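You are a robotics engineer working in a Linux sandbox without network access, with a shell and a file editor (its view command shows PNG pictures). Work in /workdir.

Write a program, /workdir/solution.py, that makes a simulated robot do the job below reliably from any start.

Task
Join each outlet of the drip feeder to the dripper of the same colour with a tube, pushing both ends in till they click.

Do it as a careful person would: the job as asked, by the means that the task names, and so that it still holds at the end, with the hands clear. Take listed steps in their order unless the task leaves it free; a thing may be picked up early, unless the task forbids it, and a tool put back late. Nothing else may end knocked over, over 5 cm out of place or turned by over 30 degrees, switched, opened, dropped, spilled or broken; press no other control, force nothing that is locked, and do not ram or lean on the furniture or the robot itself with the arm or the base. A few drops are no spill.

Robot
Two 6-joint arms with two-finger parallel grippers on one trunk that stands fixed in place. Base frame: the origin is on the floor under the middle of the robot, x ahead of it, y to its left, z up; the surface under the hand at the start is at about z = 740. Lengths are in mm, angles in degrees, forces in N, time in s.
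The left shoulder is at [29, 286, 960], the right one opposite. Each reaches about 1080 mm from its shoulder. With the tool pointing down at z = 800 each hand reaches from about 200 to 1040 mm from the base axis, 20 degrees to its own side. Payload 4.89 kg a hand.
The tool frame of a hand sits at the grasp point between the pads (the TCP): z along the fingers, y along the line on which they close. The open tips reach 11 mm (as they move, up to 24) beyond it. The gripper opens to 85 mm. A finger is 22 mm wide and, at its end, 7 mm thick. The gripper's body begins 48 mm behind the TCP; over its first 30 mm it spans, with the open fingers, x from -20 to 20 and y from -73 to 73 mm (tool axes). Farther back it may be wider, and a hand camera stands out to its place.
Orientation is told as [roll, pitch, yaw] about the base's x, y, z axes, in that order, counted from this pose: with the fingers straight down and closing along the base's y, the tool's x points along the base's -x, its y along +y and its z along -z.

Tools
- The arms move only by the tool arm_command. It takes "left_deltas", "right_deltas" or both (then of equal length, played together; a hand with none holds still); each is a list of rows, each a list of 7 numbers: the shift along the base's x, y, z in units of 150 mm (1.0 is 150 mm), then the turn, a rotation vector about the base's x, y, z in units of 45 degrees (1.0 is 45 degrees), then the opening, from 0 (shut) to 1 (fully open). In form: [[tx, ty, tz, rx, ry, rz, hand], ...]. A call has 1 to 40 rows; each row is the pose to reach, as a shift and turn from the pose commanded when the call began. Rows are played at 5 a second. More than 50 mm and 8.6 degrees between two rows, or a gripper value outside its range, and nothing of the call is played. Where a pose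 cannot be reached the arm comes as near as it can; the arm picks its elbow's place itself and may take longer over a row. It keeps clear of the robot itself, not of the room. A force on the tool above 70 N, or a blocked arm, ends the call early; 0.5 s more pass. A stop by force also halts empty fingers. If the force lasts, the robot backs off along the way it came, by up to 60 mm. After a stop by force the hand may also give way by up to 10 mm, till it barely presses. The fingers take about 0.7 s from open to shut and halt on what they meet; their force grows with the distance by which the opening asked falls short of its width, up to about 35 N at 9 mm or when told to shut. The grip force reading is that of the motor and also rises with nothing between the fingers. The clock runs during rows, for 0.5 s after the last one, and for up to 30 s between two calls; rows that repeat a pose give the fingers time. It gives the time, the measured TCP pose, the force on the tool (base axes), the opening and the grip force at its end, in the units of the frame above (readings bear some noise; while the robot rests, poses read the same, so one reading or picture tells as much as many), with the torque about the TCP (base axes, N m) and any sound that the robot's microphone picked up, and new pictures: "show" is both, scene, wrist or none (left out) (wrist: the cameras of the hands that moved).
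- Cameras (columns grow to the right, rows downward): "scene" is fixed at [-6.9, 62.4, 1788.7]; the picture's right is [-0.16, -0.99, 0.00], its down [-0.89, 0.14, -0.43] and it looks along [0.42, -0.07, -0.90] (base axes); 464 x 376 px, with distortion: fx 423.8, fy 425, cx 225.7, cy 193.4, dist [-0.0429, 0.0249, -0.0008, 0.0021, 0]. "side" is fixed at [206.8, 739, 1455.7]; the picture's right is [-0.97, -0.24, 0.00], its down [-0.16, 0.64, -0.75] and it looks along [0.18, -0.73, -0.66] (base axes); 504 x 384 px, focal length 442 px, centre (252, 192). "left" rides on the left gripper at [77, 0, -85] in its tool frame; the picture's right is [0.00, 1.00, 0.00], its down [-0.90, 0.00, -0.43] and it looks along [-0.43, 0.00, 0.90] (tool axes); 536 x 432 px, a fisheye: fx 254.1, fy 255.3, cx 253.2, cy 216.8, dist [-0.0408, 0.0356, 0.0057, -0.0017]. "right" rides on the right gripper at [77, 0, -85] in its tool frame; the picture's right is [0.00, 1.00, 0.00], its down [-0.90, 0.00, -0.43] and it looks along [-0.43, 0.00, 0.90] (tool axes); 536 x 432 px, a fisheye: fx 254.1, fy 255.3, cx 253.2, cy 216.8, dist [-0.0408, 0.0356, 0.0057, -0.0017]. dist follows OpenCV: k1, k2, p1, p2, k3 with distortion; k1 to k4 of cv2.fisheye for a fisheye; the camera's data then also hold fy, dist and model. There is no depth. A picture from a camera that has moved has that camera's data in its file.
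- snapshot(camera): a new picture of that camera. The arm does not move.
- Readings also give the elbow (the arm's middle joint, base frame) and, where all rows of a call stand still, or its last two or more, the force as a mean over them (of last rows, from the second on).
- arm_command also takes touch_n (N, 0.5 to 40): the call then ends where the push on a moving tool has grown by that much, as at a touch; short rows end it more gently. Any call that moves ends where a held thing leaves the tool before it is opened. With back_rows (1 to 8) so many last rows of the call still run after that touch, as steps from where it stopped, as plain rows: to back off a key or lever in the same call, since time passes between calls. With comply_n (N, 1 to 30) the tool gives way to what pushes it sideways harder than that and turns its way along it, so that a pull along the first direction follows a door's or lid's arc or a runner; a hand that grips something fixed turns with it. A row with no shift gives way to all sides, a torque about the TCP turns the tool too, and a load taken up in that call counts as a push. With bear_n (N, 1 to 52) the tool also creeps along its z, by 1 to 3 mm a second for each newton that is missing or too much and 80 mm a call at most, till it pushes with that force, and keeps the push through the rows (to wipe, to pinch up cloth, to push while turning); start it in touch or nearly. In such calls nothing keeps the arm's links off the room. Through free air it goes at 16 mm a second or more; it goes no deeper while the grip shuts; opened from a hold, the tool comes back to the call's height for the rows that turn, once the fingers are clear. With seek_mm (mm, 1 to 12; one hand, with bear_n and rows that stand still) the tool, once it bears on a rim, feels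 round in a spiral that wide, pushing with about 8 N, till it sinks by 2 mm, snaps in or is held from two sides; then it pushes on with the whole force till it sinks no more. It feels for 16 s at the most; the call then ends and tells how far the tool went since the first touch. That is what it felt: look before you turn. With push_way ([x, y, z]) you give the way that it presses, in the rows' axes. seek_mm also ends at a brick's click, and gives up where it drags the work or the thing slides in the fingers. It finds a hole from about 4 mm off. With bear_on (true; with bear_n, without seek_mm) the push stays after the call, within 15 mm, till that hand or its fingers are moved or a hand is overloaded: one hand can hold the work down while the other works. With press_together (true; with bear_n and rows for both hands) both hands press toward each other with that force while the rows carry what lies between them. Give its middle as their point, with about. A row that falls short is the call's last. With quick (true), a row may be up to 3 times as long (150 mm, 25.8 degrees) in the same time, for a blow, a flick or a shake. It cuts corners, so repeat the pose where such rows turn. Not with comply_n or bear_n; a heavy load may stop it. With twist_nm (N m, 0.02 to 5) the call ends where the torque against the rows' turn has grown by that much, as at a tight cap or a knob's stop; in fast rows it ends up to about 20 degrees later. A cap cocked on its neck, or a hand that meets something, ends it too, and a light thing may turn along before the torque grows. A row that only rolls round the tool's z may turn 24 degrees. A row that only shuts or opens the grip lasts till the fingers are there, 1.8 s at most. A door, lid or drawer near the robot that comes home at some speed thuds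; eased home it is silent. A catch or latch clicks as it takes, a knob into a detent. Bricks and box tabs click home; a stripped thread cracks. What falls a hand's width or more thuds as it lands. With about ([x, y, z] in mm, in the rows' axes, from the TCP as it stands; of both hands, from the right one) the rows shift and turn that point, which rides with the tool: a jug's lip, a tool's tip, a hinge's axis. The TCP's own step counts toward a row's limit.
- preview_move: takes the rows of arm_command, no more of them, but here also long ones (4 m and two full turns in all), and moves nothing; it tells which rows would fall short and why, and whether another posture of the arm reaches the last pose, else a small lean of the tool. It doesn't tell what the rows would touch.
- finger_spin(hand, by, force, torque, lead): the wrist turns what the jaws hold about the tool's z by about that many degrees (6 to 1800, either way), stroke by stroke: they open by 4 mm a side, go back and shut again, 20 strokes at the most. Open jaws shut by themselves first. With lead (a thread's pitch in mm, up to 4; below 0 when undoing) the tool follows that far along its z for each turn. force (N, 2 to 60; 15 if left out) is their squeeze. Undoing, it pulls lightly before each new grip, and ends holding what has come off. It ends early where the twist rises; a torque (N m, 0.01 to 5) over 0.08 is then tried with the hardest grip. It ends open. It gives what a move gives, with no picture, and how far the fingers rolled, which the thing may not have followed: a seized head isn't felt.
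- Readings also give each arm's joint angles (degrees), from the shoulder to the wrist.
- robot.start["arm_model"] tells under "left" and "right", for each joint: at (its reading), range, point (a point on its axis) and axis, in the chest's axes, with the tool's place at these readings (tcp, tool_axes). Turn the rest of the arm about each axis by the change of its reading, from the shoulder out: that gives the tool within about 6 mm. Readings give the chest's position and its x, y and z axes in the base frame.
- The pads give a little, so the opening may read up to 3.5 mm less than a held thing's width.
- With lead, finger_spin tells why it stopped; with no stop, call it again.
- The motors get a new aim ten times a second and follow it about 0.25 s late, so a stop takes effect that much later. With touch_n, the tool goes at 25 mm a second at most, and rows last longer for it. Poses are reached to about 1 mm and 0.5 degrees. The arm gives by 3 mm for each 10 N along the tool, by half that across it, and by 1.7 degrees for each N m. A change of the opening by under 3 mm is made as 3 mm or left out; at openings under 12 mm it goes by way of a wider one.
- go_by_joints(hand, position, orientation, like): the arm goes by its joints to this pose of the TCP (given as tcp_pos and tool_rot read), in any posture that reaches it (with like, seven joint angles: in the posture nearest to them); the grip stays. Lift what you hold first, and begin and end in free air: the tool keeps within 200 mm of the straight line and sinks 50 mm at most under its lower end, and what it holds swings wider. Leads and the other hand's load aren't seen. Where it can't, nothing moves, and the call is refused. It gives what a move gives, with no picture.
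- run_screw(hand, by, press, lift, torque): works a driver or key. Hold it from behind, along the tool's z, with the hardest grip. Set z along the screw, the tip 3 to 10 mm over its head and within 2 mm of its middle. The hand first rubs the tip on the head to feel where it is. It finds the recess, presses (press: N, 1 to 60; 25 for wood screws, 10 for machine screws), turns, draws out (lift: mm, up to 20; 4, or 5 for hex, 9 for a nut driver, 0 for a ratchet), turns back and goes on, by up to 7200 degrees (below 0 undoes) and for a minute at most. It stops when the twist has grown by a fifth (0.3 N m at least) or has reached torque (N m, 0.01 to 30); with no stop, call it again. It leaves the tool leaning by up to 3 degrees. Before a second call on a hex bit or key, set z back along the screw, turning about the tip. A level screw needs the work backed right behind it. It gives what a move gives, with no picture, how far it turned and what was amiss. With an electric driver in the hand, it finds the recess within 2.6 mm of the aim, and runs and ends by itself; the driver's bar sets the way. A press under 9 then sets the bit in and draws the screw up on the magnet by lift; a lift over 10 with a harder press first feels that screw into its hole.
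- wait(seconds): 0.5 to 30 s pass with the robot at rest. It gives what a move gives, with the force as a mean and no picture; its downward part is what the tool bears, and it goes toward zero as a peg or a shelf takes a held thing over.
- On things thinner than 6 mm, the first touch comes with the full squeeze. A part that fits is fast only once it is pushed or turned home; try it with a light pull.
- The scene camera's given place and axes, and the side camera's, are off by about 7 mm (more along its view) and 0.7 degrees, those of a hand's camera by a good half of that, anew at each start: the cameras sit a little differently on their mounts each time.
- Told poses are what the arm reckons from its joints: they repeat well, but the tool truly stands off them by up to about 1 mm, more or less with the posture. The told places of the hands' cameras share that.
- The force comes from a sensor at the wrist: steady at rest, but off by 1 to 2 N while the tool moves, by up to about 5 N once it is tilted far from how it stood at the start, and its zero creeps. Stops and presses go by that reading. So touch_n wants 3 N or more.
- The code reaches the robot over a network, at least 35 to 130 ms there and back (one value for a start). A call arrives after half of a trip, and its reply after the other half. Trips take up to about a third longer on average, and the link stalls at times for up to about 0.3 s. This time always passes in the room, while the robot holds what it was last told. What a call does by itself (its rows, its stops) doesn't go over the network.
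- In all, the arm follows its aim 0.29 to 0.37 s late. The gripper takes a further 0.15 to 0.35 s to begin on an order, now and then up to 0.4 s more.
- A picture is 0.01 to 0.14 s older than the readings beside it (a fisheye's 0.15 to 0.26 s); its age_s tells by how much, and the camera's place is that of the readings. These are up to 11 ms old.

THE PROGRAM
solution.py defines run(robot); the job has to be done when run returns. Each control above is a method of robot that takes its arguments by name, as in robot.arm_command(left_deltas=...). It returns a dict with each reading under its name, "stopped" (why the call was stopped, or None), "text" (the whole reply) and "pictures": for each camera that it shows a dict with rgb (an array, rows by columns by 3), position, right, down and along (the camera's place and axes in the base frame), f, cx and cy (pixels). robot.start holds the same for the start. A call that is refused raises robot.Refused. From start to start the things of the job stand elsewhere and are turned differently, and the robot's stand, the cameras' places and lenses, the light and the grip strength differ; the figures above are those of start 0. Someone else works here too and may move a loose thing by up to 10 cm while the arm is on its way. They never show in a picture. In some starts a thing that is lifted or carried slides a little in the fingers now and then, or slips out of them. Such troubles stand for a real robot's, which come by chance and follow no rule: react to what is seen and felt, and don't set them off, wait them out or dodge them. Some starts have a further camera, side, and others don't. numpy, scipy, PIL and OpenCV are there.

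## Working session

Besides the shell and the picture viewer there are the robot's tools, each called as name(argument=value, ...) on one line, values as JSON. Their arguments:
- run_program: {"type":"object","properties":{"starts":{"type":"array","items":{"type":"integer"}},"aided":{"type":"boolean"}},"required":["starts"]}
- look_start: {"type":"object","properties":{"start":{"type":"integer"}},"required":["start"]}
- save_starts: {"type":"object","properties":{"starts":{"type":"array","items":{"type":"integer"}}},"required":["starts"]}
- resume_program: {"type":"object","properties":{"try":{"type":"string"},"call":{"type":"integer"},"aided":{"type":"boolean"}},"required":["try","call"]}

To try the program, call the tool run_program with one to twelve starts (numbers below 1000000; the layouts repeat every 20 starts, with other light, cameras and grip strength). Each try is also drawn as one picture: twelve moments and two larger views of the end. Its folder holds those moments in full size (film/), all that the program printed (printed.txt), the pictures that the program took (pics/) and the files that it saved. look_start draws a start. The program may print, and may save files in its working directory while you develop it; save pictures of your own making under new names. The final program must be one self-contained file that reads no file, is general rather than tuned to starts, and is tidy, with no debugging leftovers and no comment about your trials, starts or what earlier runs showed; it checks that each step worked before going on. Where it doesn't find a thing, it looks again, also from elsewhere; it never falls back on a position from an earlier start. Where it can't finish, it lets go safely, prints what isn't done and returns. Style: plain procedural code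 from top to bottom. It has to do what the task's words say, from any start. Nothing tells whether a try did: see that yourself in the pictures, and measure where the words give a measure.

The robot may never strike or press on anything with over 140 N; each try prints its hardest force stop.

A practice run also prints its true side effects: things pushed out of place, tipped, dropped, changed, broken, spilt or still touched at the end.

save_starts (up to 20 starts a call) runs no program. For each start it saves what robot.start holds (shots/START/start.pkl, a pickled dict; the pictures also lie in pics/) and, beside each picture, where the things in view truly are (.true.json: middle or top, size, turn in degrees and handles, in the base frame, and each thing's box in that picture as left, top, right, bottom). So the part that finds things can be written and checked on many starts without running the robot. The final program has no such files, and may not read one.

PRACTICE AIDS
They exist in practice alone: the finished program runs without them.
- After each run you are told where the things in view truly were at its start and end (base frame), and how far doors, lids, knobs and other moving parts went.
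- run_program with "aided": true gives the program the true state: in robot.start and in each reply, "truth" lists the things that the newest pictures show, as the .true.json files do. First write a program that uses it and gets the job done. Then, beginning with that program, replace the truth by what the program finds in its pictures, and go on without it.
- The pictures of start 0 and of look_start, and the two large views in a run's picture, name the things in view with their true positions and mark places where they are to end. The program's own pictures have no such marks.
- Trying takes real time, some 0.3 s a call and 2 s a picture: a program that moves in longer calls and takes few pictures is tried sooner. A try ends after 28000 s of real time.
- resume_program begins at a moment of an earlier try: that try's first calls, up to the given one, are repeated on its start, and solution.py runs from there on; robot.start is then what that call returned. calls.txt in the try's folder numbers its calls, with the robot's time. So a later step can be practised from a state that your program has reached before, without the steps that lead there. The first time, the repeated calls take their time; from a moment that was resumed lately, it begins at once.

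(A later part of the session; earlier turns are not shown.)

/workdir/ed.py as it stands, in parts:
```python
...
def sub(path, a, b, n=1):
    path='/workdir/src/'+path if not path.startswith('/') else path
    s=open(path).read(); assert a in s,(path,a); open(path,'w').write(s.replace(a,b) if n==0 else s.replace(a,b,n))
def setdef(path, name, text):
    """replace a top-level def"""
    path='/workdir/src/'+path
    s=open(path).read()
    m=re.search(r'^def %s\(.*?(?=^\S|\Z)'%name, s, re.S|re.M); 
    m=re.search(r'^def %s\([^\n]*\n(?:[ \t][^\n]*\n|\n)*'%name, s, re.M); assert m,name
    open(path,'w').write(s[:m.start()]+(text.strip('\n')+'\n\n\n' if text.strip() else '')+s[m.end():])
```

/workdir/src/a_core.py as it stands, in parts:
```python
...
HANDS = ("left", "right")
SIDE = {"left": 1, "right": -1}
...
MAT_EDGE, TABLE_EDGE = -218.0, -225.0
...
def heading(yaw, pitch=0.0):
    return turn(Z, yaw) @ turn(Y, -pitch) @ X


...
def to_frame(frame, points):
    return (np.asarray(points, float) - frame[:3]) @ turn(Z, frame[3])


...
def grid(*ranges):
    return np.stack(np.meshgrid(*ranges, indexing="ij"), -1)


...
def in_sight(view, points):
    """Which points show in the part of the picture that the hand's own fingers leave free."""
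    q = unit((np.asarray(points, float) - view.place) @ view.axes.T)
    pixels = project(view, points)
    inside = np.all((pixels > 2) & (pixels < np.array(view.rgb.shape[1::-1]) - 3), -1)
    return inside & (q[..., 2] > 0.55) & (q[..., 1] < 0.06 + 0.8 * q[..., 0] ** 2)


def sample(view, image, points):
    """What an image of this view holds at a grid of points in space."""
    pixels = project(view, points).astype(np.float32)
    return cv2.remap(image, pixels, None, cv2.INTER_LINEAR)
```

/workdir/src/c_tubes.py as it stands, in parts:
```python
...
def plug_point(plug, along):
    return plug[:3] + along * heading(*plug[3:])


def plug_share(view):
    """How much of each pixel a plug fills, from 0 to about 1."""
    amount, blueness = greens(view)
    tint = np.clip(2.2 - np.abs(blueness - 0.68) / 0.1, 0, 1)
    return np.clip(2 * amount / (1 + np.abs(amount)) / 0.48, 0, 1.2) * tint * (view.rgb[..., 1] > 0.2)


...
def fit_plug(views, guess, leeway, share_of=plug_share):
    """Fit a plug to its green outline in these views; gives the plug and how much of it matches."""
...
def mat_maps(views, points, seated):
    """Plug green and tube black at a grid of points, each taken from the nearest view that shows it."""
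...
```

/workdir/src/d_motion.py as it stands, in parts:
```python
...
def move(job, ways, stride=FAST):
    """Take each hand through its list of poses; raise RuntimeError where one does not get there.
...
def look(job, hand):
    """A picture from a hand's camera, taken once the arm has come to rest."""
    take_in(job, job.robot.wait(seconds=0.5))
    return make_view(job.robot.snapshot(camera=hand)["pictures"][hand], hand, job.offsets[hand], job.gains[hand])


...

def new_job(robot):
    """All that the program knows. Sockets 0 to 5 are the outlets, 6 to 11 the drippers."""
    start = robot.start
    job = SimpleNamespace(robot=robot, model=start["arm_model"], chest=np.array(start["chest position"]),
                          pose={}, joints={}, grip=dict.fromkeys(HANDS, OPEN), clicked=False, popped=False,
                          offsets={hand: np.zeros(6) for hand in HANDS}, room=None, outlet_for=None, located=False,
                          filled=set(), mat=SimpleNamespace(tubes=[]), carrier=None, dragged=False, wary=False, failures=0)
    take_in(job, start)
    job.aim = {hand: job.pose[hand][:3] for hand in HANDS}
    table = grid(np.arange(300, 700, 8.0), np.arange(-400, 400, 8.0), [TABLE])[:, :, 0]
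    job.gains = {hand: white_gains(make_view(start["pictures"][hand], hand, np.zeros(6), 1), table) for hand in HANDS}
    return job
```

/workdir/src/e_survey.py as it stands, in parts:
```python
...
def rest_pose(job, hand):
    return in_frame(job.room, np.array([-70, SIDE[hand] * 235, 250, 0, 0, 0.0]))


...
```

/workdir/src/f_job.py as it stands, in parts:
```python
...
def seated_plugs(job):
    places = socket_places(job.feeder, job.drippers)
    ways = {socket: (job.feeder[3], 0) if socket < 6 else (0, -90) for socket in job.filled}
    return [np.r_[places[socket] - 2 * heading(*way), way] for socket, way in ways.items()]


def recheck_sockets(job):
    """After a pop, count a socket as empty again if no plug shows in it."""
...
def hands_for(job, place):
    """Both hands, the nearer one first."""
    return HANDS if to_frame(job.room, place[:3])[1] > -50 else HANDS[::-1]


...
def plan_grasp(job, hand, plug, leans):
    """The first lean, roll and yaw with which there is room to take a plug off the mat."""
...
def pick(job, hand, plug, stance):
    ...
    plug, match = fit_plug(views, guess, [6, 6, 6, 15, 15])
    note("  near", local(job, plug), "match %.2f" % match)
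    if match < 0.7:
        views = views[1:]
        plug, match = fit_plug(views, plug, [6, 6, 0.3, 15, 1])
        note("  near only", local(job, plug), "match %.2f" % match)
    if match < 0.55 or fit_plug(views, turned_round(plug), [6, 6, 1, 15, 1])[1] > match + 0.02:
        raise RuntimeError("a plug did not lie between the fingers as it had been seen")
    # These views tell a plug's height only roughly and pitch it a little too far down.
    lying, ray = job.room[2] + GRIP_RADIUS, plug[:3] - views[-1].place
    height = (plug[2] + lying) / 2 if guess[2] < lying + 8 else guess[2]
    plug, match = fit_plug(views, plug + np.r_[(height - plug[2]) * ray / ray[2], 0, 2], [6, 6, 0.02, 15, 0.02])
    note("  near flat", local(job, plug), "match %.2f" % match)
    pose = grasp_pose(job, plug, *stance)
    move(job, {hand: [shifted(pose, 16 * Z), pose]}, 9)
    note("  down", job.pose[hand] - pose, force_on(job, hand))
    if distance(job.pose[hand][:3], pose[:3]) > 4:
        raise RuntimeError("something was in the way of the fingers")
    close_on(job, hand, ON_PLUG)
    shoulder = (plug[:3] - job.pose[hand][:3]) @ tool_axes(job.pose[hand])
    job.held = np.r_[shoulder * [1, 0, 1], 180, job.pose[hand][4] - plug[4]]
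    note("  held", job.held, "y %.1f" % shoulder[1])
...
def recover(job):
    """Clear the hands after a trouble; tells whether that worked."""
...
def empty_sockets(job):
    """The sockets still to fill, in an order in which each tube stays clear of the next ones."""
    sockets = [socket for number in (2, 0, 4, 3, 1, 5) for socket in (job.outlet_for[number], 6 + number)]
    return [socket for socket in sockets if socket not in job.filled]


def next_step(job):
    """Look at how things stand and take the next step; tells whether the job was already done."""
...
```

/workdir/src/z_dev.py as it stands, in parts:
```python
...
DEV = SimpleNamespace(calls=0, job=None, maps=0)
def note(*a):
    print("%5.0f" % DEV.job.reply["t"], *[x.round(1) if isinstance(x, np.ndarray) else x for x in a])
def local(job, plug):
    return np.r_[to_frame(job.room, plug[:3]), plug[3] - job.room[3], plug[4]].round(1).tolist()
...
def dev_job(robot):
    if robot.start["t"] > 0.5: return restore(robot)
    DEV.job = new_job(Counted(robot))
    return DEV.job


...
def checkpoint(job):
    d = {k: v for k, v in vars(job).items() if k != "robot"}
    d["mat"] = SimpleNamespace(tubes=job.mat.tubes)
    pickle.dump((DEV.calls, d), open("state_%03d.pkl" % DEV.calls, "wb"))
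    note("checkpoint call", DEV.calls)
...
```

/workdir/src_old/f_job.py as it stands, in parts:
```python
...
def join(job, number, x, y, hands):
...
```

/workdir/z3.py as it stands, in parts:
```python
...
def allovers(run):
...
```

```bash
cd /workdir && sed -n 331,640p src/f_job.py; cat src/z_dev.py src/z_inject.py
```

```text
    spots = [(np.array([x, y, job.room[2], np.degrees(angle)]), STRIDE * k) for k, (x, y, angle) in enumerate(path)]
    DEV.path = mat_maps([view], mat.points, [])[1], path
    return [(spot, length) for spot, length in spots[:17:-1] if to_frame(job.room, spot[:3])[0] > TABLE_EDGE
            and distance(unused[:, :2], spot[:2]).min(initial=99) > 12 and lies_clear(job, spot)]


def haul_in(job, number):
    """Lift an outlet's tube over to the outlet's other side, so that its free end comes off whatever it hangs over."""
    tail = np.r_[to_base(job.feeder, OUTLETS[number] - (GRIP + COLLAR) * X), job.feeder[3]]
    for start, length in clear_spots(job, tail[:3])[::3]:
        note("haul", to_frame(job.room, start[:3]), start[3] - job.room[3], length)
        side = -np.sign(to_frame(tail, start[:3])[1])
        last = start[3] + wrapped(tail[3] - 90 * side - start[3])
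        high, wide, down = (to_base(tail, 0.7 * length * unit(np.array(way)))
                            for way in ([-5, side, 10], [-6, 8 * side, 4], [-6, 8 * side, 0]))
        frames = [start, start + [0, 0, 40, 0], np.r_[high, (start[3] + last) / 2], np.r_[wide, last],
                  np.r_[down[:2], job.room[2] + 8, last]]
        if drag(job, frames, ON_TUBE, plug_boxes(job)):
            return
    raise RuntimeError("the free end of a tube could not be reached")


# ---------------------------------------------------------------- pushing a plug home

STANDOFF = 6
ON_RIM = 2.0  # a barb that misses the hole stops before this depth
PROBES = 2.5 * np.array([(0, 0), (1, 0), (-1, 0), (0, 1), (0, -1), (2, 0), (-2, 0),
                         (1, 1), (1, -1), (-1, 1), (-1, -1), (3, 0), (-3, 0)])


def feel_in(job, start, way, ways_across):
    """Push the held plug on from a pose till it clicks or stops; tells whether it "missed", "jammed" or "entered"."""
    hand = job.carrier
    carry(job, [start])
    free, grip, touch = force_on(job, hand), job.reply[hand + "_gripper_force"], ON_RIM
    for stride in (9, 2, 2.5, 2.5, 2.5, 2.5, 2, 2, 2):
        felt = ways_across @ (force_on(job, hand) - free)
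        press_to(job, hand, job.aim[hand] + stride * way + 0.25 * felt @ ways_across, 3)
        depth, load = (job.pose[hand] - start)[:3] @ way - STANDOFF, (free - force_on(job, hand)) @ way
        note("  push 0 0 depth %.1f load %.1f" % (depth, load), ways_across @ (force_on(job, hand) - free), job.clicked)
        if load < 2.5 and not job.clicked:
            touch = max(touch, depth)
        if touch > 10:
            raise RuntimeError("a plug had slid back in the fingers")
        state = "missed" if depth < ON_RIM else "jammed" if depth < touch + 2.3 else "entered"
        if job.clicked or load > {"missed": 7, "jammed": 12, "entered": 0.65 * grip if depth < 10.5 else 15}[state]:
            break
    return state


def regrip(job, pose):
    set_grip(job, job.carrier, OPEN)
    move(job, {job.carrier: [pose]}, 10)
    set_grip(job, job.carrier, SHUT)


def push_from_behind(job, socket, yaw, pitch):
    """Drive a half-seated plug home with the fingers shut behind its grip, rocking it if it sits askew."""
    hand, way, up = job.carrier, heading(yaw, pitch), heading(yaw, pitch + 90)
    here = job.pose[hand]
    tip = here[:3] + tool_axes(here) @ plug_point(job.held, BARB)
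    behind = tip + ((socket - tip) @ way - GRIP - COLLAR) * way - 3 * up
    for extra in (0, 3):
        regrip(job, pose_with(FINGER_TOE, behind - extra * way, here[3:]))
        note("  behind", job.reply[hand + "_width"], force_on(job, hand))
        if not holds(job, hand, ON_PLUG):
            break
    start, free = job.pose[hand][:3], force_on(job, hand)
    for rock in (0, 0, 0, 0, 2, 2, 2, -4, -2, -2, -2, -2, -2):
        felt = force_on(job, hand) - free
        if job.clicked or (job.pose[hand][:3] - start) @ way > 10:
            break
        if felt @ up * np.sign(rock) > -6:
            press_to(job, hand, job.aim[hand] + rock * up + min(3.5, (27 + felt @ way) / 3) * way, 3)
            note("  push 9", rock, "depth %.1f load %.1f" % ((job.pose[hand][:3] - start) @ way, (free - force_on(job, hand)) @ way), (force_on(job, hand) - free) @ np.c_[up], job.clicked)


def push_home(job, socket, yaw, pitch):
    """Push the held plug into a socket till it clicks, feeling round for the hole and the angle if need be."""
    way, ways_across = heading(yaw, pitch), np.array([heading(yaw, pitch + 90), heading(yaw + 90)])
    job.clicked, state = False, "missed"
    for probe, lean in product(PROBES, (0, -8, 8)):
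        if lean and state == "missed":
            continue
        note("  probe", probe, lean)
        start = holding(job, socket - STANDOFF * way + probe @ ways_across, yaw, pitch + lean)
        state = feel_in(job, start, way, ways_across)
        if state == "entered" and not job.clicked:
            push_from_behind(job, socket, yaw, pitch)
        if job.clicked:
            return
        if state == "entered":
            regrip(job, shifted(start, (STANDOFF + 7) * way))
        press_to(job, job.carrier, start[:3], 3)
        if state == "entered":
            break
    raise RuntimeError("a plug did not go into its socket")


def aim_at_socket(job, place, yaw, along, radii):
    """Where a socket shows beside the held plug."""
    view, aside = look(job, job.carrier), heading(yaw + 90)
    drift = see_held(job, view)
    seen, clarity = find_socket(view, place, aside, along, radii, 9)
    note("  socket", (seen - place) @ turn(Z, yaw), "clarity %.2f drift %.1f" % (clarity, drift))
    if clarity < 0.04 or distance(seen, place) > 7:
        job.located = False
        raise RuntimeError("a socket was not where it had been seen")
    return seen - drift * aside


def hold_feeder(job, hand, y):
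    """Press down on the feeder's top, as nearly in line with an outlet as there is room for."""
    s = SIDE[hand]
    for aside, x, tilt, roll in ((20, 75, -15, 15), (40, 75, -15, 20), (60, 70, -10, 25),
                                 (90, 65, 0, 30), (120, 55, 5, 35), (160, 50, 10, 40)):
        place = np.array([x, np.clip(y + s * aside, -42, 105), FEEDER_SIZE[2] + 5])
        pose = in_frame(job.feeder, pose_with(FINGER_END, place, [0, tilt, -s * roll]))
        way = [shifted(pose, 80 * Z), shifted(pose, 10 * Z)]
        if room_for(job, hand, way) > 3 and joints_for(job, hand, shifted(pose, -12 * Z), job.joints[hand]) is not None:
            break
    else:
        raise RuntimeError("there was no room to hold the feeder")
    job.grip[hand] = SHUT
    move(job, {hand: way})
    free, axis = force_on(job, hand), tool_axes(pose)[:, 2]
    press_to(job, hand, pose[:3] - 12 * Z, touch_n=6)
    for _ in range(4):
        missing = 45 - (force_on(job, hand) - free)[2]
        if missing < 7:
            note("  hold", force_on(job, hand) - free, place, tilt, roll)
            return
        press_to(job, hand, job.aim[hand] - 0.18 * missing * (axis * axis[2] + Z), 6)
    raise RuntimeError("the feeder's top was not felt")


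def plug_into_outlet(job, number):
    """Bring the held plug down in front of an outlet, over any tubes there, and push it home.

    From far to the left it goes high, so that the tube has no slack to shove its other end with.
    """
    hand, yaw, pose = job.carrier, job.feeder[3], job.pose[job.carrier]
    outlet = to_base(job.feeder, OUTLETS[number])
    frame = np.r_[outlet, yaw]
    x, y, _ = to_frame(frame, pose[:3])
    ahead = holding(job, outlet - 15 * heading(yaw), yaw, 0)
    for height, back in product((50, 90, 130), (55, 90)):
        way = [np.r_[pose[:2], outlet[2] + height + 18, pose[3:]]]
        if y > 170:
            way += [holding(job, to_base(frame, [min(x, -110), y - 20, 150]), (yaw + 3 * pose[3]) / 4, 10),
                    holding(job, to_base(frame, [-75, y / 2, 210]), yaw, 20)]
        way += [holding(job, to_base(frame, [-back, 0, height]), 0.3 * yaw + 0.7 * way[-1][3], 0, -GRIP),
                shifted(ahead, (height - 10) * Z), ahead]
        if room_for(job, hand, way, plug_boxes(job)) > 2:
            break
    else:
        raise RuntimeError("there was no room to carry a plug to its outlet")
    note("outlet", number, height, back)
    carry(job, way)
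    outlet = aim_at_socket(job, outlet, yaw, Z, OUTLET_RADII)
    hold_feeder(job, OTHER[hand], OUTLETS[number][1])
    push_home(job, outlet, yaw, 0)
    job.filled.add(number)
    let_go(job, hand)
    press_to(job, OTHER[hand], job.aim[OTHER[hand]] + 60 * Z, 20)


TUBE_REACH = 375


def plan_to_dripper(job, number, swing):
    """The roomiest way to a dripper that swings this far out in front of it: its room, poses and last yaw."""
    hand, pose, dripper = job.carrier, job.pose[job.carrier], job.drippers[number]
    anchor = to_base(job.feeder, OUTLETS[job.outlet_for[number]] - 30 * X)
    rope = np.sqrt(max(TUBE_REACH ** 2 - distance(anchor[:2], dripper[:2]) ** 2, 0))
    height = np.clip(anchor[2] + rope - BARB - GRIP - COLLAR - dripper[2], 35, 110)
    x, y, _ = to_frame(job.room, pose[:3] + tool_axes(pose) @ job.held[:3])
    lifted = to_base(job.room, [min(x, 50 - swing), y, DRIPPER_HEIGHT + height - 20])
    wide, front = (dripper + height * Z - out * heading(job.room[3]) for out in (swing, 110))
    lifted, wide, front = (anchor + (place - anchor) * min(1, (TUBE_REACH - 30) / distance(place, anchor))
                           for place in (lifted, wide, front))
    boxes, plans = plug_boxes(job), [(-100, [], 0)]
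    for yaw in np.arange(-60, 61, 7.5):
        end = holding(job, dripper - 10 * Z, yaw, -90)
        if gap_to_boxes(balls_at(end), fixture_boxes(job) + boxes) > 3:
            way = [holding(job, lifted, pose[3], -25, 0), holding(job, wide, (pose[3] + yaw) / 2, -50),
                   holding(job, front, yaw, -70), holding(job, dripper + height * Z, yaw, -90),
                   holding(job, dripper + 35 * Z, yaw, -90)]
            plans.append((room_for(job, hand, way + [end, backed_off(end), risen(job, backed_off(end))], boxes), way, yaw))
    return max(plans, key=lambda plan: min(plan[0], 8) - abs(plan[2] - 55 * SIDE[hand]) / 40)


def plug_into_dripper(job, number):
    """Carry the held plug round and over the other tubes as far as its own allows, and push it home from above."""
    hand = job.carrier
    crowded = any(6 + other in job.filled for other in range(6) if other // 3 == number // 3)
    for swing in (240, 200, 165, 130) if crowded else (130,):
        room, way, yaw = plan_to_dripper(job, number, swing)
        if room > 2:
            break
    else:
        raise RuntimeError("there was no room to carry a plug to its dripper")
    note("dripper", number, "yaw", yaw, "room %.0f swing %.0f" % (room, swing))
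    carry(job, way)
    push_home(job, aim_at_socket(job, job.drippers[number], yaw, heading(yaw), DRIPPER_RADII), yaw, -90)
    job.filled.add(6 + number)
    let_go(job, hand)


# ---------------------------------------------------------------- the job

def start_tube(job, number):
    """Plug a stray plug, or else the nearest unused tube, into an outlet.

    A folded tube springs open as it slides. One that has far to go along the mat's edge is first
    dragged by its outer plug, so that it opens away from the edge.
    """
    outlet, plugs = OUTLETS[number], job.mat.singles[:1]
    if not plugs and not job.mat.tubes:
        raise RuntimeError("no unused tube was seen")
    if not plugs:
        tube = min(job.mat.tubes, key=lambda tube: min(distance(to_frame(job.feeder, plug[:3]), outlet) for plug in tube))
        plugs = sorted(tube, key=lambda plug: -to_frame(job.feeder, plug[:3])[0])
        x, y, _ = to_frame(job.feeder, plugs[0][:3]) - outlet
        if not job.dragged and y < -190 - 1.35 * x:
            job.dragged = drag_plug(job, plugs[1], [(-165, outlet[1] + 15, lift, 90) for lift in (25, 2)])
            if job.dragged:
                return
    for plug in plugs:
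        for hand in hands_for(job, plug):
            stance = plan_grasp(job, hand, plug, (15, 25, 8))
            if stance is not None:
                pick(job, hand, plug, stance)
                plug_into_outlet(job, number)
                job.dragged = False
                return
    if not any(drag_plug(job, plug, [(-130, outlet[1] + 20, lift, 90) for lift in (60, 2)]) for plug in plugs):
        raise RuntimeError("there was no room to take an unused tube")


def finish_tube(job, number):
    """Plug the free end of an outlet's tube into its dripper.

    It is first laid out anew if it does not lie free on the mat, or if it points away from the
    dripper's side and the tube would twist into a loop. If it cannot be got at, its tube is.
    """
    outlet, hand = job.outlet_for[number], HANDS[number // 3]
    for plug in job.mat.singles[:1]:
        if lies_free(job, plug) and -45 < SIDE[hand] * wrapped(plug[3] - job.feeder[3]) < 150:
            stance = plan_grasp(job, hand, plug, (32, 36, 28))
            if stance is not None:
                pick(job, hand, plug, stance)
                return plug_into_dripper(job, number)
        if job.failures < 2 and lay_out(job, plug, outlet, SIDE[hand]):
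            return
    haul_in(job, outlet)


def clear_hands(job):
    """Lay what is held back where it was taken, open both hands and take them to rest."""
    hand, job.carrier = job.carrier, None
    if hand:
        set_grip(job, hand, job.grip[hand])
        set_grip(job, OTHER[hand], job.grip[OTHER[hand]])
        move(job, {OTHER[hand]: [risen(job, job.pose[OTHER[hand]]), job.parked]})
        if holds(job, hand, ON_TUBE):
            reached = distance(np.array(job.trail)[:, :3], job.pose[hand][:3]).argmin()
            move(job, {hand: job.trail[max(reached - 2, 0)::-1]}, 35)
        let_go(job, hand)
    for hand in HANDS:
        set_grip(job, hand, OPEN)
    if job.room is not None:
        go_rest(job, *HANDS)


def recover(job):
    """Clear the hands after a trouble; tells whether that worked."""
    job.failures, job.wary = job.failures + 1, True
    for _ in range(3):
        try:
            clear_hands(job)
            return True
        except (RuntimeError, job.robot.Refused) as trouble:
            print(f"Trouble while clearing the hands: {trouble}")
    return False


def empty_sockets(job):
    """The sockets still to fill, in an order in which each tube stays clear of the next ones."""
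    sockets = [socket for number in (2, 0, 4, 3, 1, 5) for socket in (job.outlet_for[number], 6 + number)]
    return [socket for socket in sockets if socket not in job.filled]


def next_step(job):
    """Look at how things stand and take the next step; tells whether the job was already done."""
    if job.popped or not job.located:
        survey(job)
        checkpoint(job)
    go_rest(job, *HANDS)
    if job.popped:
        recheck_sockets(job)
    look_over(job)
    sockets = empty_sockets(job)
    if sockets and sockets[0] < 6:
        start_tube(job, sockets[0])
    elif sockets:
        finish_tube(job, sockets[0] - 6)
    return not sockets


import pickle, time, traceback
np.set_printoptions(suppress=True, precision=1, linewidth=200)
DEV = SimpleNamespace(calls=0, job=None, maps=0)
def note(*a):
    print("%5.0f" % DEV.job.reply["t"], *[x.round(1) if isinstance(x, np.ndarray) else x for x in a])
def local(job, plug):
    return np.r_[to_frame(job.room, plug[:3]), plug[3] - job.room[3], plug[4]].round(1).tolist()
def truth_near(job, plug):
    th = DEV.truth
    if not th: return ""
    th = th["things"] if isinstance(th, dict) else th
    c = [t for t in th if t["name"] == "tube end"]
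    if not c: return ""
    t = min(c, key=lambda t: distance(t["centre"], plug_point(plug, -9)))
    a = heading(*plug[3:]); s = heading(plug[3] + 90)
    d = (np.array(t["centre"]) - plug_point(plug, -9)) @ np.c_[a, s, np.cross(a, s)]
    if np.linalg.norm(d) > 20: return "(no truth)"
    return "TRUE %s tilt %s" % (d.round(1), t.get("tilt"))
def truth_held(job, hand):
    p = job.pose[hand]
    return truth_near(job, np.r_[p[:3] + tool_axes(p) @ job.held[:3], p[3], p[4] - job.held[4]])
def scene(job):
    job.robot.snapshot(camera='scene')
def show_map(job, g, mat):
    b, P = mat.black, mat.points
    im = np.dstack([255-b*300-g*200, 255-b*300, 255-b*300-g*255]).clip(0, 255).astype(np.uint8).copy()
    c = lambda p: tuple(int(a) for a in ((p[:2]-P[0, 0, :2])/1.5)[::-1])
    for k, t in enumerate(mat.tubes):
        for p in t[:2]: cv2.arrowedLine(im, c(plug_point(p, -30)), c(plug_point(p, 12)), (255, 0, 0), 1); cv2.putText(im, str(k), c(plug_point(p, 16)), 0, .4, (255, 0, 0))
    for p in mat.singles: cv2.arrowedLine(im, c(plug_point(p, -30)), c(plug_point(p, 12)), (0, 0, 255), 2)
    cv2.imwrite("map_%04d.png" % job.reply["t"], im)
def dev_job(robot):
    if robot.start["t"] > 0.5: return restore(robot)
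    DEV.job = new_job(Counted(robot))
    return DEV.job


class Counted:
    def __init__(s, robot): s.robot = robot; s.start = robot.start; s.Refused = robot.Refused
    def __getattr__(s, name):
        def call(**k):
            DEV.calls += 1
            r = getattr(s.robot, name)(**k)
            if r.get("truth"): DEV.truth = r["truth"]
            return r
        return call
DEV.truth = None
def checkpoint(job):
    d = {k: v for k, v in vars(job).items() if k != "robot"}
    d["mat"] = SimpleNamespace(tubes=job.mat.tubes)
    pickle.dump((DEV.calls, d), open("state_%03d.pkl" % DEV.calls, "wb"))
    note("checkpoint call", DEV.calls)
def restore(robot):
    import glob
    best = None
    for path in sorted(glob.glob("/workdir/runs/*/state_*.pkl")):
        calls, d = pickle.load(open(path, "rb"))
        r = d["reply"]
        if r["t"] < robot.start["t"] + 3 and path.startswith(open("/workdir/resume.txt").read().strip()):
            best = path, calls, d
    path, DEV.calls, d = best
    job = DEV.job = SimpleNamespace(**{"located": True, "popped": False, "wary": True, "failures": 1, **d}); job.robot = Counted(robot); job.mat.tubes = [t[:2] for t in job.mat.tubes]
    take_in(job, robot.start); job.aim = {h: job.pose[h][:3] for h in HANDS}
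    note("restored", path)
    return job




import glob, inspect
O, D = "plug_into_outlet", "plug_into_dripper"
INJECT = {0: (D, 3, .5), 1: ("wary",), 2: (O, 4, .3), 3: ("drag", 2, .5), 4: (D, 1, .5), 5: (D, 2, .3), 6: (D, 6, .6), 7: (D, 5, .85),
          8: ("drag", 1, .4), 9: (O, 5, .5), 10: (O, 6, .8), 11: ("drag", 4, .7)}
def inject(job):
    global carry, next_step, aim_at_socket
    mode = None
    for i in range(20):
        s = pickle.load(open(f"/workdir/shots/{i}/start.pkl", "rb"))
        if distance(s["left_tcp_pos"], job.robot.start["left_tcp_pos"]) + distance(s["right_tcp_pos"], job.robot.start["right_tcp_pos"]) < 1.5:
            mode = INJECT.get(i)
    note("inject", mode)
    if not mode: return
    count = [0]
    if mode[0] == "wary": job.wary = True
    elif mode[0] == "resurvey":
        real, done = next_step, set()
        def next_step(job):
            if len(job.filled) in (3, 6, 9, 11) and len(job.filled) not in done:
                done.add(len(job.filled)); job.located = False
            return real(job)
    elif mode[0] == "miss":
        real = aim_at_socket
        def aim_at_socket(job, *a):
            count[0] += 1
            if count[0] == mode[1]: raise RuntimeError("injected miss")
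            return real(job, *a)
    else:
        real = carry
        def carry(job, stops):
            if inspect.stack()[1].function == mode[0]:
                count[0] += 1
                if count[0] == mode[1]:
                    way = steps(job.pose[job.carrier], stops, 30)
                    real(job, way[:int(len(way) * mode[2])])
                    set_grip(job, job.carrier, WIDE); set_grip(job, job.carrier, SHUT)
                    note("dropped at", to_frame(job.room, job.pose[job.carrier][:3]))
                    raise RuntimeError("injected drop")
            real(job, stops)
```

```bash
cd /workdir && ls runs | tail -50 | tr '\n' ' '; echo; python3 - <<'E'
import glob,re,collections
c=collections.Counter()
for f in sorted(glob.glob('runs/03[0-9]*/printed.txt')+glob.glob('runs/04*/printed.txt')):
    last=None
    for l in open(f):
        m=re.search(r'pick \[(.*?)\] (\w+)',l)
        if m: last=(m.group(2), float(m.group(1).split(',')[1]))
        m=re.search(r'\d outlet (\d)',l)
        if m and last: c[(int(m.group(1)),last[0])]+=1; cur=(int(m.group(1)),last[0])
        if 'no room to hold' in l: c[('noroom',)+cur]+=1
for k in sorted(c,key=str): print(k,c[k])
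E
cat runs/041_start6/printed.txt | grep -v '^\.\.\.' | tail -40
```

```text
032_start3003 032_start345602 032_start4010 032_start456717 032_start5013 032_start6017 032_start7018 032_start8019 033_start102 033_start104 033_start106 033_start108 033_start109 033_start111 033_start112 033_start114 033_start115 033_start116 033_start117 033_start119 034_start6017 035_start6017 036_start6017 037_start6017 038_start0 038_start1 038_start10 038_start11 038_start2 038_start3 038_start4 038_start5 038_start6 038_start7 038_start8 038_start9 039_start4 040_start4 041_start0 041_start1 041_start10 041_start11 041_start2 041_start3 041_start4 041_start5 041_start6 041_start7 041_start8 041_start9 
('noroom', 1, 'left') 4
(0, 'right') 61
(1, 'left') 4
(1, 'right') 58
(2, 'left') 55
(2, 'right') 1
(3, 'left') 61
(4, 'left') 60
(5, 'left') 57
  768   heard thud
  770 dropped at [-144.6 -325.5  169.9]
Trouble: injected drop
  783 over 0 tubes sure 0.70 [[-283.1, -277.1, 6.5, -126.5, 0.0]]
  788 over 0 tubes sure 0.00 []
  793 over 0 tubes sure 0.54 [[-277.2, -272.8, 6.5, -129.1, -0.0]]
  798 over 0 tubes sure 0.00 []
  798   space 0.33
  798 stray [-267.9, -242.2, 71.8, -130.4, -62.5] [18.3 18.1]
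  803 haul [ -42.3 -198.2    0. ] 389.9999999999998 288.0
  807 drag left [ -42.3 -198.2   24. ] [-149.   141.3   32. ] yaw 24 to -96 tilt 0
  815   grip 4.8 [1.4 1.3 9.8]
Trouble: a move was stopped: stopped in row 12 (left hand): the force on the tool changed by as much as was asked; the commanded pose now lies on the row's line, as far along as the tool got
  916 survey 13 miss 0.17 [529.9  21.3 749.   -5.8] {'left': array([ 0.1, -1.3, -7.8, -0.1, -0.2,  0.1]), 'right': array([ 1.2,  1.4, -0.4, -0. , -0.1,  0.1])}
  916 survey 29 miss 0.22 [529.9  21.3 749.1  -5.7] {'left': array([ 0.1, -1.3, -7.8, -0.1, -0.2,  0.1]), 'right': array([ 1.2,  1.4, -0.4, -0. , -0.1,  0.1])}
  916 survey 29 miss 0.21 [529.8  21.4 749.2  -5.7] {'left': array([ 0.1, -1.3, -7.8, -0.1, -0.2,  0.1]), 'right': array([ 1.2,  1.4, -0.4, -0. , -0.1,  0.1])}
  916 drippers [[29.6, 203.1, 81.3], [30.8, 284.1, 81.3], [31.0, 366.1, 81.3], [1.1, -168.5, 81.3], [1.8, -253.5, 81.3], [3.8, -332.9, 81.2]] [4 5 3 1 0 2] wall -602.1761829525842
  916 checkpoint call 684
  921 over 0 tubes sure 0.95 [[-162.8, -295.7, 6.5, -114.6, -0.0]]
  921 pick [-162.8, -295.7, 6.5, -114.6, -0.0] right 32 0 -120.24923952298047
  929   fit [-161.2, -294.0, 6.6, -111.9, -22.2] match 0.88
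  936   near [-161.2, -293.4, 6.8, -112.7, -22.7] match 0.91
  936   near flat [-161.4, -293.9, 6.7, -113.0, -20.7] match 0.90
  938   down [-0.1 -0.2  0.5  0.2  0.1  0.2] [ 0.7 -0.9 -0.1]
  940   grip 12.9 [ 0.6 -0.8  0.1]
  940   held [-10.2  -0.   31.4 180.   32.1] y -0.1
  941 dripper 5 yaw -15.0 room 16 swing 240
  969   in hand [-0.  -0.1  2.3  0.   3.5] tip 3.0 match 0.88
  969   socket [ 0.2 -0.3  0. ] clarity 0.64 drift 0.1
  969   probe [0. 0.] 0
  973   push 0 0 depth 2.5 load 2.7 [-0.1  2. ] False
  974   push 0 0 depth 4.1 load 5.1 [0.3 0.5] False
  975   push 0 0 depth 6.2 load 5.0 [-0.5  0.4] False
  976   push 0 0 depth 7.6 load 10.1 [-0.3  0.4] False
  977   push 0 0 depth 8.7 load 14.3 [ 1.4 -0.6] False
  978   heard snap
  978   push 0 0 depth 12.6 load 11.5 [-0.1  0.4] True
  983 checkpoint call 721
  988 over 0 tubes sure 1.00 []
  988 filled [0, 1, 2, 3, 4, 5, 6, 7, 8, 9, 10, 11]
```

```bash
cd /workdir && cat z8.py; echo ------; cat ed.py; echo ------; cat lint.py; echo -----; ls runs/033_start102 | tr '\n' ' '; ls runs/033_start102/pics | tail -12; cat brief.py
```

```text
from z3 import *
import x3
dev.note=print
exec(open('src/c_tubes.py').read(),vars(dev))
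ims=[]
for run,outlet,side,sel in (('038_start8',0,-1,slice(0,4)),('038_start7',5,1,slice(0,4)),('036_start6017',5,1,slice(0,0))):
  if sel.stop==0: continue
  for job,V,t in [x for x in allovers(run) if len(x[1])>2 and len(x[0].filled)%2][sel]:
    mats=[sort_plugs(job,V[k:k+2]) for k in range(0,len(V),2)]; job.mat=max(mats,key=lambda m:m.sure); job.f=0; job.tubegrip=True
    job.mat.views=V; go_rest(job,*HANDS); print(run,t,len(job.mat.tubes))
    try: haul_in(job,outlet)
    except RuntimeError as e: print('TROUBLE',e)
    S=clear_spots(job,to_base(job.feeder,OUTLETS[outlet]-28*X)); b,path=DEV.path
    im=np.dstack([255-b*300]*3).clip(0,255).astype(np.uint8).copy(); c=lambda p: tuple(int(a) for a in ((p[:2]-job.mat.points[0,0,:2])/1.5)[::-1])
    for p in path: cv2.circle(im,c(p),1,(255,0,0),-1)
    for s,l in S: cv2.circle(im,c(s),3,(0,160,0),1)
    ims.append(im[:250,330:680] if side>0 else im[:250,50:400])
save('v/a.png',ims,3,1.2)
------
import re
def sub(path, a, b, n=1):
    path='/workdir/src/'+path if not path.startswith('/') else path
    s=open(path).read(); assert a in s,(path,a); open(path,'w').write(s.replace(a,b) if n==0 else s.replace(a,b,n))
def setdef(path, name, text):
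    """replace a top-level def"""
    path='/workdir/src/'+path
    s=open(path).read()
    m=re.search(r'^def %s\(.*?(?=^\S|\Z)'%name, s, re.S|re.M); 
    m=re.search(r'^def %s\([^\n]*\n(?:[ \t][^\n]*\n|\n)*'%name, s, re.M); assert m,name
    open(path,'w').write(s[:m.start()]+(text.strip('\n')+'\n\n\n' if text.strip() else '')+s[m.end():])
------
import ast,builtins,sys,symtable
src=open(sys.argv[1] if len(sys.argv)>1 else 'solution.py').read()
top=symtable.symtable(src,'s','exec')
defined={s.get_name() for s in top.get_symbols() if s.is_assigned() or s.is_imported() or s.is_namespace()}|set(dir(builtins))
used=set()
def walk(t):
    for s in t.get_symbols():
        if s.is_referenced() and (s.is_global() or t is top):
            used.add(s.get_name())
            if s.get_name() not in defined: print('undefined',s.get_name(),'in',t.get_name())
    for c in t.get_children(): walk(c)
walk(top)
print('unused:',sorted(defined-used-set(dir(builtins))))
tree=ast.parse(src)
for f in ast.walk(tree):
    if isinstance(f,ast.FunctionDef):
        names=[n for n in ast.walk(f) if isinstance(n,ast.Name)]
        st={n.id for n in names if isinstance(n.ctx,ast.Store)}|{a.arg for a in f.args.args}; ld={n.id for n in names if isinstance(n.ctx,ast.Load)}
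        if st-ld-{'_'}: print('unused local',f.name,st-ld-{'_'})
-----
calls.txt film film.png map_0065.png map_0114.png map_0158.png map_0205.png map_0249.png map_0311.png map_0339.png map_0386.png map_0407.png map_0461.png map_0490.png map_0533.png map_0582.png map_0622.png map_0671.png map_0676.png map_0708.png map_0752.png pics printed.txt solution.py state_053.pkl state_089.pkl state_124.pkl state_160.pkl state_194.pkl state_242.pkl state_256.pkl state_298.pkl state_311.pkl state_352.pkl state_366.pkl state_403.pkl state_439.pkl state_471.pkl state_508.pkl state_529.pkl state_565.pkl 582_right.json
582_right.png
585_right.json
585_right.png
599_right.json
599_right.png
612_left.json
612_left.png
614_right.json
614_right.png
615_scene.json
615_scene.png
import sys,re
from show import compact
for run in sys.argv[1:]:
    L=compact(run); out=[]
    txt=open(f'runs/{run}/printed.txt').read()
    f=lambda p:[float(x) for x in re.findall(p,txt)]
    print('==',run,L[-1][-45:],'| min match near %.2f fit %.2f hand %.2f | max tip %.1f | min clarity %.2f | probes %d behind %d | overs %d | maxload %.0f'%(min(f(r'near \[.*match (\S+)')),min(f(r'fit \[.*match (\S+)')),min(f(r'in hand.*match (\S+)')),max(map(abs,f(r'tip (\S+)'))),min(f(r'clarity (\S+)')),txt.count('probe'),txt.count('behind'),txt.count(' over '),max(f(r'load (\S+)'))),set(re.findall(r'heard (.*)',txt)))
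    print('   ',' '.join(re.sub(r'\s+',' ',l.strip())[:90] for l in txt.split('\n') if re.search(r'Trouble|short t|overhang|seated|near only|drag left',l)))
    print('    singles',[ [round(float(x)) for x in (m[0],m[1],m[3])] for m in [s.split(',') for s in re.findall(r'sure \S+ \[\[([^\]]*)\]',txt)]])
```

```bash
cd /workdir && cat z3.py | head -50; cat dev.py; cat runs/033_start102/pics/612_left.json | head -c 700
```

```text
from rep import *
import time
def allovers(run):
    S=states(run); P=[f for f in pics(run) if not os.path.basename(f).startswith('000')]
    snaps=[float(l.split()[1]) for l in open(f'runs/{run}/calls.txt') if 'snapshot' in l]
    for i,f in enumerate(P):
        if 'scene' in f and i<len(snaps):
            t=snaps[i]; s=[x for x in S if x['reply']['t']<t]
            if not s: continue
            job=SimpleNamespace(**s[-1]); job.mat=SimpleNamespace(tubes=[x[:2] for x in job.mat.tubes])
            j=i
            while j>=2 and 'left' in P[j-2] and 'right' in P[j-1] and snaps[j-1]-snaps[j-2]<1.6 and snaps[j]-snaps[j-1]<6: j-=2
            yield job,[view_of(job,g) for g in P[j:i]],t
if __name__=='__main__':
  for run in sys.argv[1:]:
    for job,V,t in allovers(run):
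        if len(V)<=2: continue
        m=max((sort_plugs(job,V[k:k+2]) for k in range(0,len(V),2)),key=lambda m:m.sure)
        t0=time.time()
        pts=to_base(job.room, grid(np.arange(-260,110,4.0),np.arange(-500,500,4.0),np.arange(6,110,4.0)).reshape(93,-1,3))
        p=spot_in_space(V,pts,seated_plugs(job)+[x for tb in m.tubes for x in tb if m.sure>.5 or len(job.filled)<10])
        print(run,t,len(V),'sure %.2f'%m.sure,[local(job,x) for x in m.singles],'->',p is not None and local(job,p),p is not None and plug_point(p,-9),'%.1fs'%(time.time()-t0))
  save('v/a.png',DEV.ims[:4]+DEV.ims[12:20]+DEV.ims[28:32],4)
import glob, json, pickle, sys
import numpy as np, cv2
exec(''.join(open(f).read() for f in sorted(glob.glob('/workdir/src/[a-y]_*.py'))))
def pic(f):
    c=json.load(open(f[:-4]+'.json')); c['rgb']=cv2.imread(f)[:,:,::-1].copy(); return c
def start(i): return pickle.load(open(f'/workdir/shots/{i}/start.pkl','rb'))
def true_frames():
    import kin
    return [np.r_[o,y] for o,y in kin.frames()]
def save(name,ims,cols=1,sc=1):
    ims=[np.clip(i,0,255).astype(np.uint8) for i in ims]
    ims=[i if i.ndim==3 else np.dstack([i]*3) for i in ims]
    h=max(i.shape[0] for i in ims); w=max(i.shape[1] for i in ims)
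    ims=[np.pad(i,((0,h-i.shape[0]+2),(0,w-i.shape[1]+2),(0,0))) for i in ims]
    while len(ims)%cols: ims.append(ims[0]*0)
    im=np.vstack([np.hstack(ims[i:i+cols]) for i in range(0,len(ims),cols)])
    cv2.imwrite(name,cv2.resize(im[:,:,::-1],None,fx=sc,fy=sc,interpolation=cv2.INTER_CUBIC if sc>=1 else cv2.INTER_AREA))
def fake_job(i,F=None):
    F=F or true_frames()
    job=new_job(SimpleNamespace(start=start(i))); job.feeder=job.room=F[i]
    job.drippers=to_base(F[i],[[30,s*y,80.5] for s in (1,-1) for y in (207,287,367)])
    v=make_view(job.reply['pictures']['right'],'right',np.zeros(6),np.ones(3))
    job.wall=find_wall(make_view(v.lens,'right',np.zeros(6),white_gains(v,grid(np.arange(300,700,8.),np.arange(-400,400,8.),[740])[:,:,0])),F[i])
    if i==10: job.wall=F[i][1]-570
    return job
def teleport(job,hand,stops):
    for p in steps(job.pose[hand],stops,60,12):
        q=joints_for(job,hand,p,job.joints[hand])
        if q is None: return False
        job.joints[hand]=q; job.pose[hand]=p
    return True

DEV=SimpleNamespace(job=None)

def in_reach(*a): return True
DEV.ims=[]
def crop(v,plug,h=30,sc=4):
    c=project(v,plug_point(plug,-11)).astype(int); im=np.pad(v.lens['rgb'],((h,h),(h,h),(0,0)))[c[1]:c[1]+2*h,c[0]:c[0]+2*h]
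    return cv2.resize(im,None,fx=sc,fy=sc,interpolation=cv2.INTER_CUBIC)
{"position": [487.6, 72.1, 1082.7], "right": [0.0409, 0.9991, 0.0007], "down": [0.9017, -0.0373, 0.4308], "along": [0.4305, -0.0171, -0.9025], "f": 254.1, "cx": 253.2, "cy": 216.8, "fy": 255.3, "dist": [-0.0408, 0.0356, 0.0057, -0.0017], "model": "fisheye", "age_s": 0.211}
```

```bash
cd /workdir && cat > z9.py <<'E'
from z3 import *
import collections
lo=collections.defaultdict(list); empty=collections.defaultdict(list)
for run in sys.argv[1:]:
    for job,V,t in allovers(run):
        if len(V)<2: continue
        V=V[:2]; filled=set(job.filled); job.filled=set(range(12))
        for socket,plug in zip(list(job.filled),seated_plugs(job)):
            body=np.array([[plug_point(plug,-back) for back in range(4,21,2)]])
            shown=[sample(v,plug_share(v),body).mean() for v in V if in_sight(v,body).all()]
            (lo if socket in filled else empty)[socket].append((round(float(max(shown,default=-1)),2),run,t))
for s in range(12):
    a=sorted(lo[s]); b=sorted(empty[s])[::-1]
    print(s,len(a),'filled min',[x[0] for x in a[:5]],a[0][1:],'| empty',len(b),'max',[x[0] for x in b[:4]],'median',b[len(b)//2][0])
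E
OMP_NUM_THREADS=1 python3 z9.py $(ls runs | grep -E '^03[23]_')
```

```text
0 292 filled min [1.15, 1.16, 1.16, 1.16, 1.16] ('033_start119', 442.1) | empty 120 max [0.07, 0.06, 0.06, 0.05] median 0.0
1 196 filled min [1.1, 1.11, 1.11, 1.14, 1.15] ('033_start119', 712.0) | empty 216 max [0.06, 0.04, 0.04, 0.04] median 0.0
2 70 filled min [1.16, 1.17, 1.17, 1.18, 1.18] ('033_start119', 712.0) | empty 342 max [0.14, 0.13, 0.13, 0.13] median 0.04
3 388 filled min [1.1, 1.14, 1.14, 1.14, 1.14] ('033_start119', 618.7) | empty 24 max [0.03, 0.03, 0.01, 0.01] median 0.0
4 340 filled min [1.14, 1.16, 1.16, 1.17, 1.17] ('032_start6017', 602.9) | empty 72 max [0.12, 0.11, 0.09, 0.09] median 0.05
5 124 filled min [0.99, 1.05, 1.07, 1.09, 1.09] ('033_start116', 725.8) | empty 288 max [0.06, 0.06, 0.06, 0.04] median 0.0
6 316 filled min [-1.0, -1.0, -1.0, -1.0, -1.0] ('032_start1000', 244.8) | empty 96 max [0.0, 0.0, 0.0, 0.0] median -1.0
7 95 filled min [-1.0, -1.0, -1.0, -1.0, -1.0] ('032_start1000', 592.4) | empty 317 max [-1.0, -1.0, -1.0, -1.0] median -1.0
8 364 filled min [-1.0, -1.0, -1.0, -1.0, -1.0] ('032_start123403', 160.3) | empty 48 max [0.0, 0.0, 0.0, 0.0] median 0.0
9 148 filled min [-1.0, -1.0, -1.0, -1.0, -1.0] ('032_start123403', 515.4) | empty 264 max [0.0, 0.0, 0.0, 0.0] median -1.0
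10 244 filled min [-1.0, -1.0, -1.0, -1.0, -1.0] ('032_start1000', 360.8) | empty 168 max [-1.0, -1.0, -1.0, -1.0] median -1.0
11 22 filled min [-1.0, -1.0, -1.0, -1.0, 1.05] ('032_start123403', 765.5) | empty 390 max [0.0, 0.0, 0.0, 0.0] median 0.0
```

```bash
cd /workdir && cp -r src src_041 && mv src/z_inject.py ./z_inject.keep && python3 - <<'E'
from ed import *
setdef('f_job.py','recheck_sockets','''
def check_sockets(job):
    """Count a filled socket as empty again if no plug shows in it, from either of two places."""
    unseen = dict(zip(job.filled, seated_plugs(job)))
    for y in (50, -40):
        if unseen:
            move(job, {hand: [rest_pose(job, hand) + [50, SIDE[hand] * y, 0, 0, 15, 0]] for hand in HANDS})
            for view, (socket, plug) in product([look(job, hand) for hand in HANDS], list(unseen.items())):
                body = plug_point(plug, 0) - grid([-4, 0, 4], np.arange(4, 21, 2)) @ np.array([Y, heading(*plug[3:])])
                note("  seated", view.hand, socket, "%.2f" % sample(view, plug_share(view), body).mean(1).max()) if in_sight(view, body).all() else 0
                if in_sight(view, body).all() and sample(view, plug_share(view), body).mean(1).max() > 0.4:
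                    unseen.pop(socket, None)
    job.filled, job.popped = job.filled - set(unseen), False
''')
sub('f_job.py','plug_point(plug, 0) - grid([-4','plug[:3] - grid([-4')
sub('f_job.py','''    if job.popped:
        recheck_sockets(job)''','''    if job.popped or not empty_sockets(job):
        check_sockets(job)''')
sub('f_job.py','''    for plug in plugs:
        for hand in hands_for(job, plug):
            stance = plan_grasp(job, hand, plug, (15, 25, 8))
            if stance is not None:
''','''    for plug in plugs:
        for hand in hands_for(job, plug):
            # The other hand has no room to hold the feeder beside an outlet far to its own side.
            stance = plan_grasp(job, hand, plug, (15, 25, 8)) if SIDE[hand] * outlet[1] > -40 else None
            if stance is not None:
''')
sub('f_job.py','''    return [(spot, length) for spot, length in spots[:17:-1] if to_frame(job.room, spot[:3])[0] > TABLE_EDGE
''','''    return [(spot, length) for spot, length in spots[:17:-1] if TABLE_EDGE < to_frame(job.room, spot[:3])[0] < -90
''')
sub('f_job.py','''    DEV.path = mat_maps([view], mat.points, [])[1], path
''','')
sub('f_job.py','''    # These views tell a plug's height only roughly and pitch it a little too far down.
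''','''    # Seen from above, a plug's height is uncertain, so it is drawn toward that of one lying on the mat.
''')
sub('f_job.py','''    plug, match = fit_plug(views, plug + np.r_[(height - plug[2]) * ray / ray[2], 0, 2], [6, 6, 0.02, 15, 0.02])
    note("  near flat", local(job, plug), "match %.2f" % match)
''','''    plug, _ = fit_plug(views, plug + np.r_[(height - plug[2]) * ray / ray[2], 0, 2], [6, 6, 0.02, 15, 0.02])
    note("  near flat", local(job, plug))
''')
E
cat > main.py <<'E'
def report(job):
    drippers = {} if job.outlet_for is None else {outlet: 6 + number for number, outlet in enumerate(job.outlet_for)}
    unjoined = [outlet + 1 for outlet in range(6) if not {outlet, drippers.get(outlet)} <= job.filled]
    if unjoined:
        print(f"Not done: the outlets {unjoined}, counted from the right, are not joined to their drippers.")
    else:
        print("Each outlet is joined to the dripper of its colour.")


STEPS, TRIES = 40, 5


def run(robot):
    job = dev_job(robot)
    for _ in range(STEPS):
        try:
            if next_step(job):
                break
            job.failures = 0
            checkpoint(job)
        except (RuntimeError, ValueError, robot.Refused) as trouble:
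            print(f"Trouble: {trouble}")
            if not recover(job) or job.failures == TRIES:
                break
    else:
        recover(job)
    note("." * 2000)
    report(job)
E
cat > final.py <<'E'
"""strip the dev lines: writes final_solution.py"""
import glob,re
s=''.join(open(f).read() for f in sorted(glob.glob('/workdir/src/[a-y]_*.py')))+open('/workdir/main.py').read()
s=s.replace('dev_job(robot)','new_job(robot)')
out=[l for l in s.split('\n') if not re.match(r'\s*(note\(|scene\(job\)|show_map\(|checkpoint\(job\)|DEV\.|if reply.get\("heard"\) and DEV)',l)]
open('/workdir/final_solution.py','w').write('\n'.join(out))
E
./build.sh && python3 lint.py && python3 final.py && python3 lint.py final_solution.py && wc -l final_solution.py && grep -n "note\|DEV" final_solution.py; cat x3.py | head -60
```

```text
1571 solution.py
unused: ['run', 'time', 'traceback', 'truth_held']
unused local truth_near {'job'}
unused: ['run']
1472 final_solution.py
1006:    """Shut the fingers on a plug or a tube, and note how both hands stand, so that it can be brought back."""
# offline walk through the whole job on every layout, with nominal tubes
from dev import *
import dev,time,sys
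F=true_frames()
log=[]
dev.note=lambda *a: log.append(' '.join(str(np.round(x).astype(int).tolist()) if isinstance(x,np.ndarray) else str(x) for x in a))
def mv(job,ways,*a,**k):
    for h,s in ways.items():
        if not teleport(job,h,s): raise RuntimeError('unreachable '+h)
        job.aim[h]=job.pose[h][:3]
dev.move=mv
def sg(job,h,o): job.reply[h+'_width']=4.5 if job.tubegrip else 12.9
dev.set_grip=sg
dev.holds=lambda *a: True
dev.aim_at_socket=lambda job,place,*a: place
def ph(job,socket,yaw,pitch): mv(job,{job.carrier:[holding(job,socket+12*heading(yaw,pitch),yaw,pitch)]})
dev.push_home=ph
def pt(job,hand,place,*a,**k):
    if not k: 
        if place[2]<job.aim[hand][2]: return
        return mv(job,{hand:[np.r_[place,job.pose[hand][3:]]]})
    job.f=50
dev.press_to=pt
def fo(job,hand):
    f=job.f; job.f=0; return np.array([0,0,f])
dev.force_on=fo
def pk(job,hand,plug,stance):
    dev.note('pick',to_frame(job.room,plug[:3]),hand,*np.round(stance))
    job.mat.plugs=[o for o in job.mat.plugs if o is not plug]
    pose=grasp_pose(job,plug,*stance); mv(job,{hand:way_down(job,hand,pose)})
    sg(job,hand,0); job.held=np.r_[(plug[:3]-pose[:3])@tool_axes(pose),180,stance[0]]; job.carrier=hand; job.trail=[]; job.widths=PLUG_WIDTHS
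    dev.carry(job,[shifted(pose,25*Z)])
dev.pick=pk

def tp(black,points,plug):
    while True: yield np.array([[np.r_[plug_point(plug,-28-6*k)[:2],np.radians(plug[3]+180)] for k in range(25)]]),None
dev.tube_paths=tp
import os; NEAR=int(os.environ.get('NEAR',0))
def walk(i):
    job=fake_job(i,F); f=F[i]; job.f=0; job.located=True; job.outlet_for=np.array([4,5,3,1,0,2]); job.tubegrip=False
    P=lambda x,y,yaw=90: np.r_[to_base(f,[x,y,6.5]),f[3]+yaw,0]
    tube=lambda x,y:(P(x+22,y),P(x-22,y))
    tubes=[tube(x,y) for x in (-80,-168) for y in (385,100,-186)]
    def setmat(singles=()):
        job.mat=SimpleNamespace(tubes=list(tubes),singles=list(singles),plugs=[p for t in tubes for p in t]+list(singles),black=None,points=None); go_rest(job,*HANDS)
    second={2:(-101,81,76),0:(-198,168),4:(-148,-45),3:(-169,57,77),1:(-110,334,60),5:(-140,214,75)}
    for n,k in zip((2,0,4,3,1,5),(1,3,1,2,0,0)):
        o=job.outlet_for[n]; setmat()
        if n==3:
            tubes[k]=(P(-163,-186),P(-190,-186)) if NEAR else tubes[k]; setmat(); start_tube(job,o); tubes[k]=(P(-104,-60,84),P(-165,-45)); setmat()
        start_tube(job,o); del tubes[k]
        setmat([P(*second[n])]); finish_tube(job,n)
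        if n>2:
            setmat([P(-115,{3:-397,4:-423,5:-355}[n],-110)]); finish_tube(job,n)
        if 6+n not in job.filled: raise RuntimeError('not filled %d'%n)
    go_rest(job,*HANDS)
if __name__=='__main__':
  for i in map(int,sys.argv[1:]):
    log.clear(); t=time.time()
    try: walk(i); ok='ok'
```

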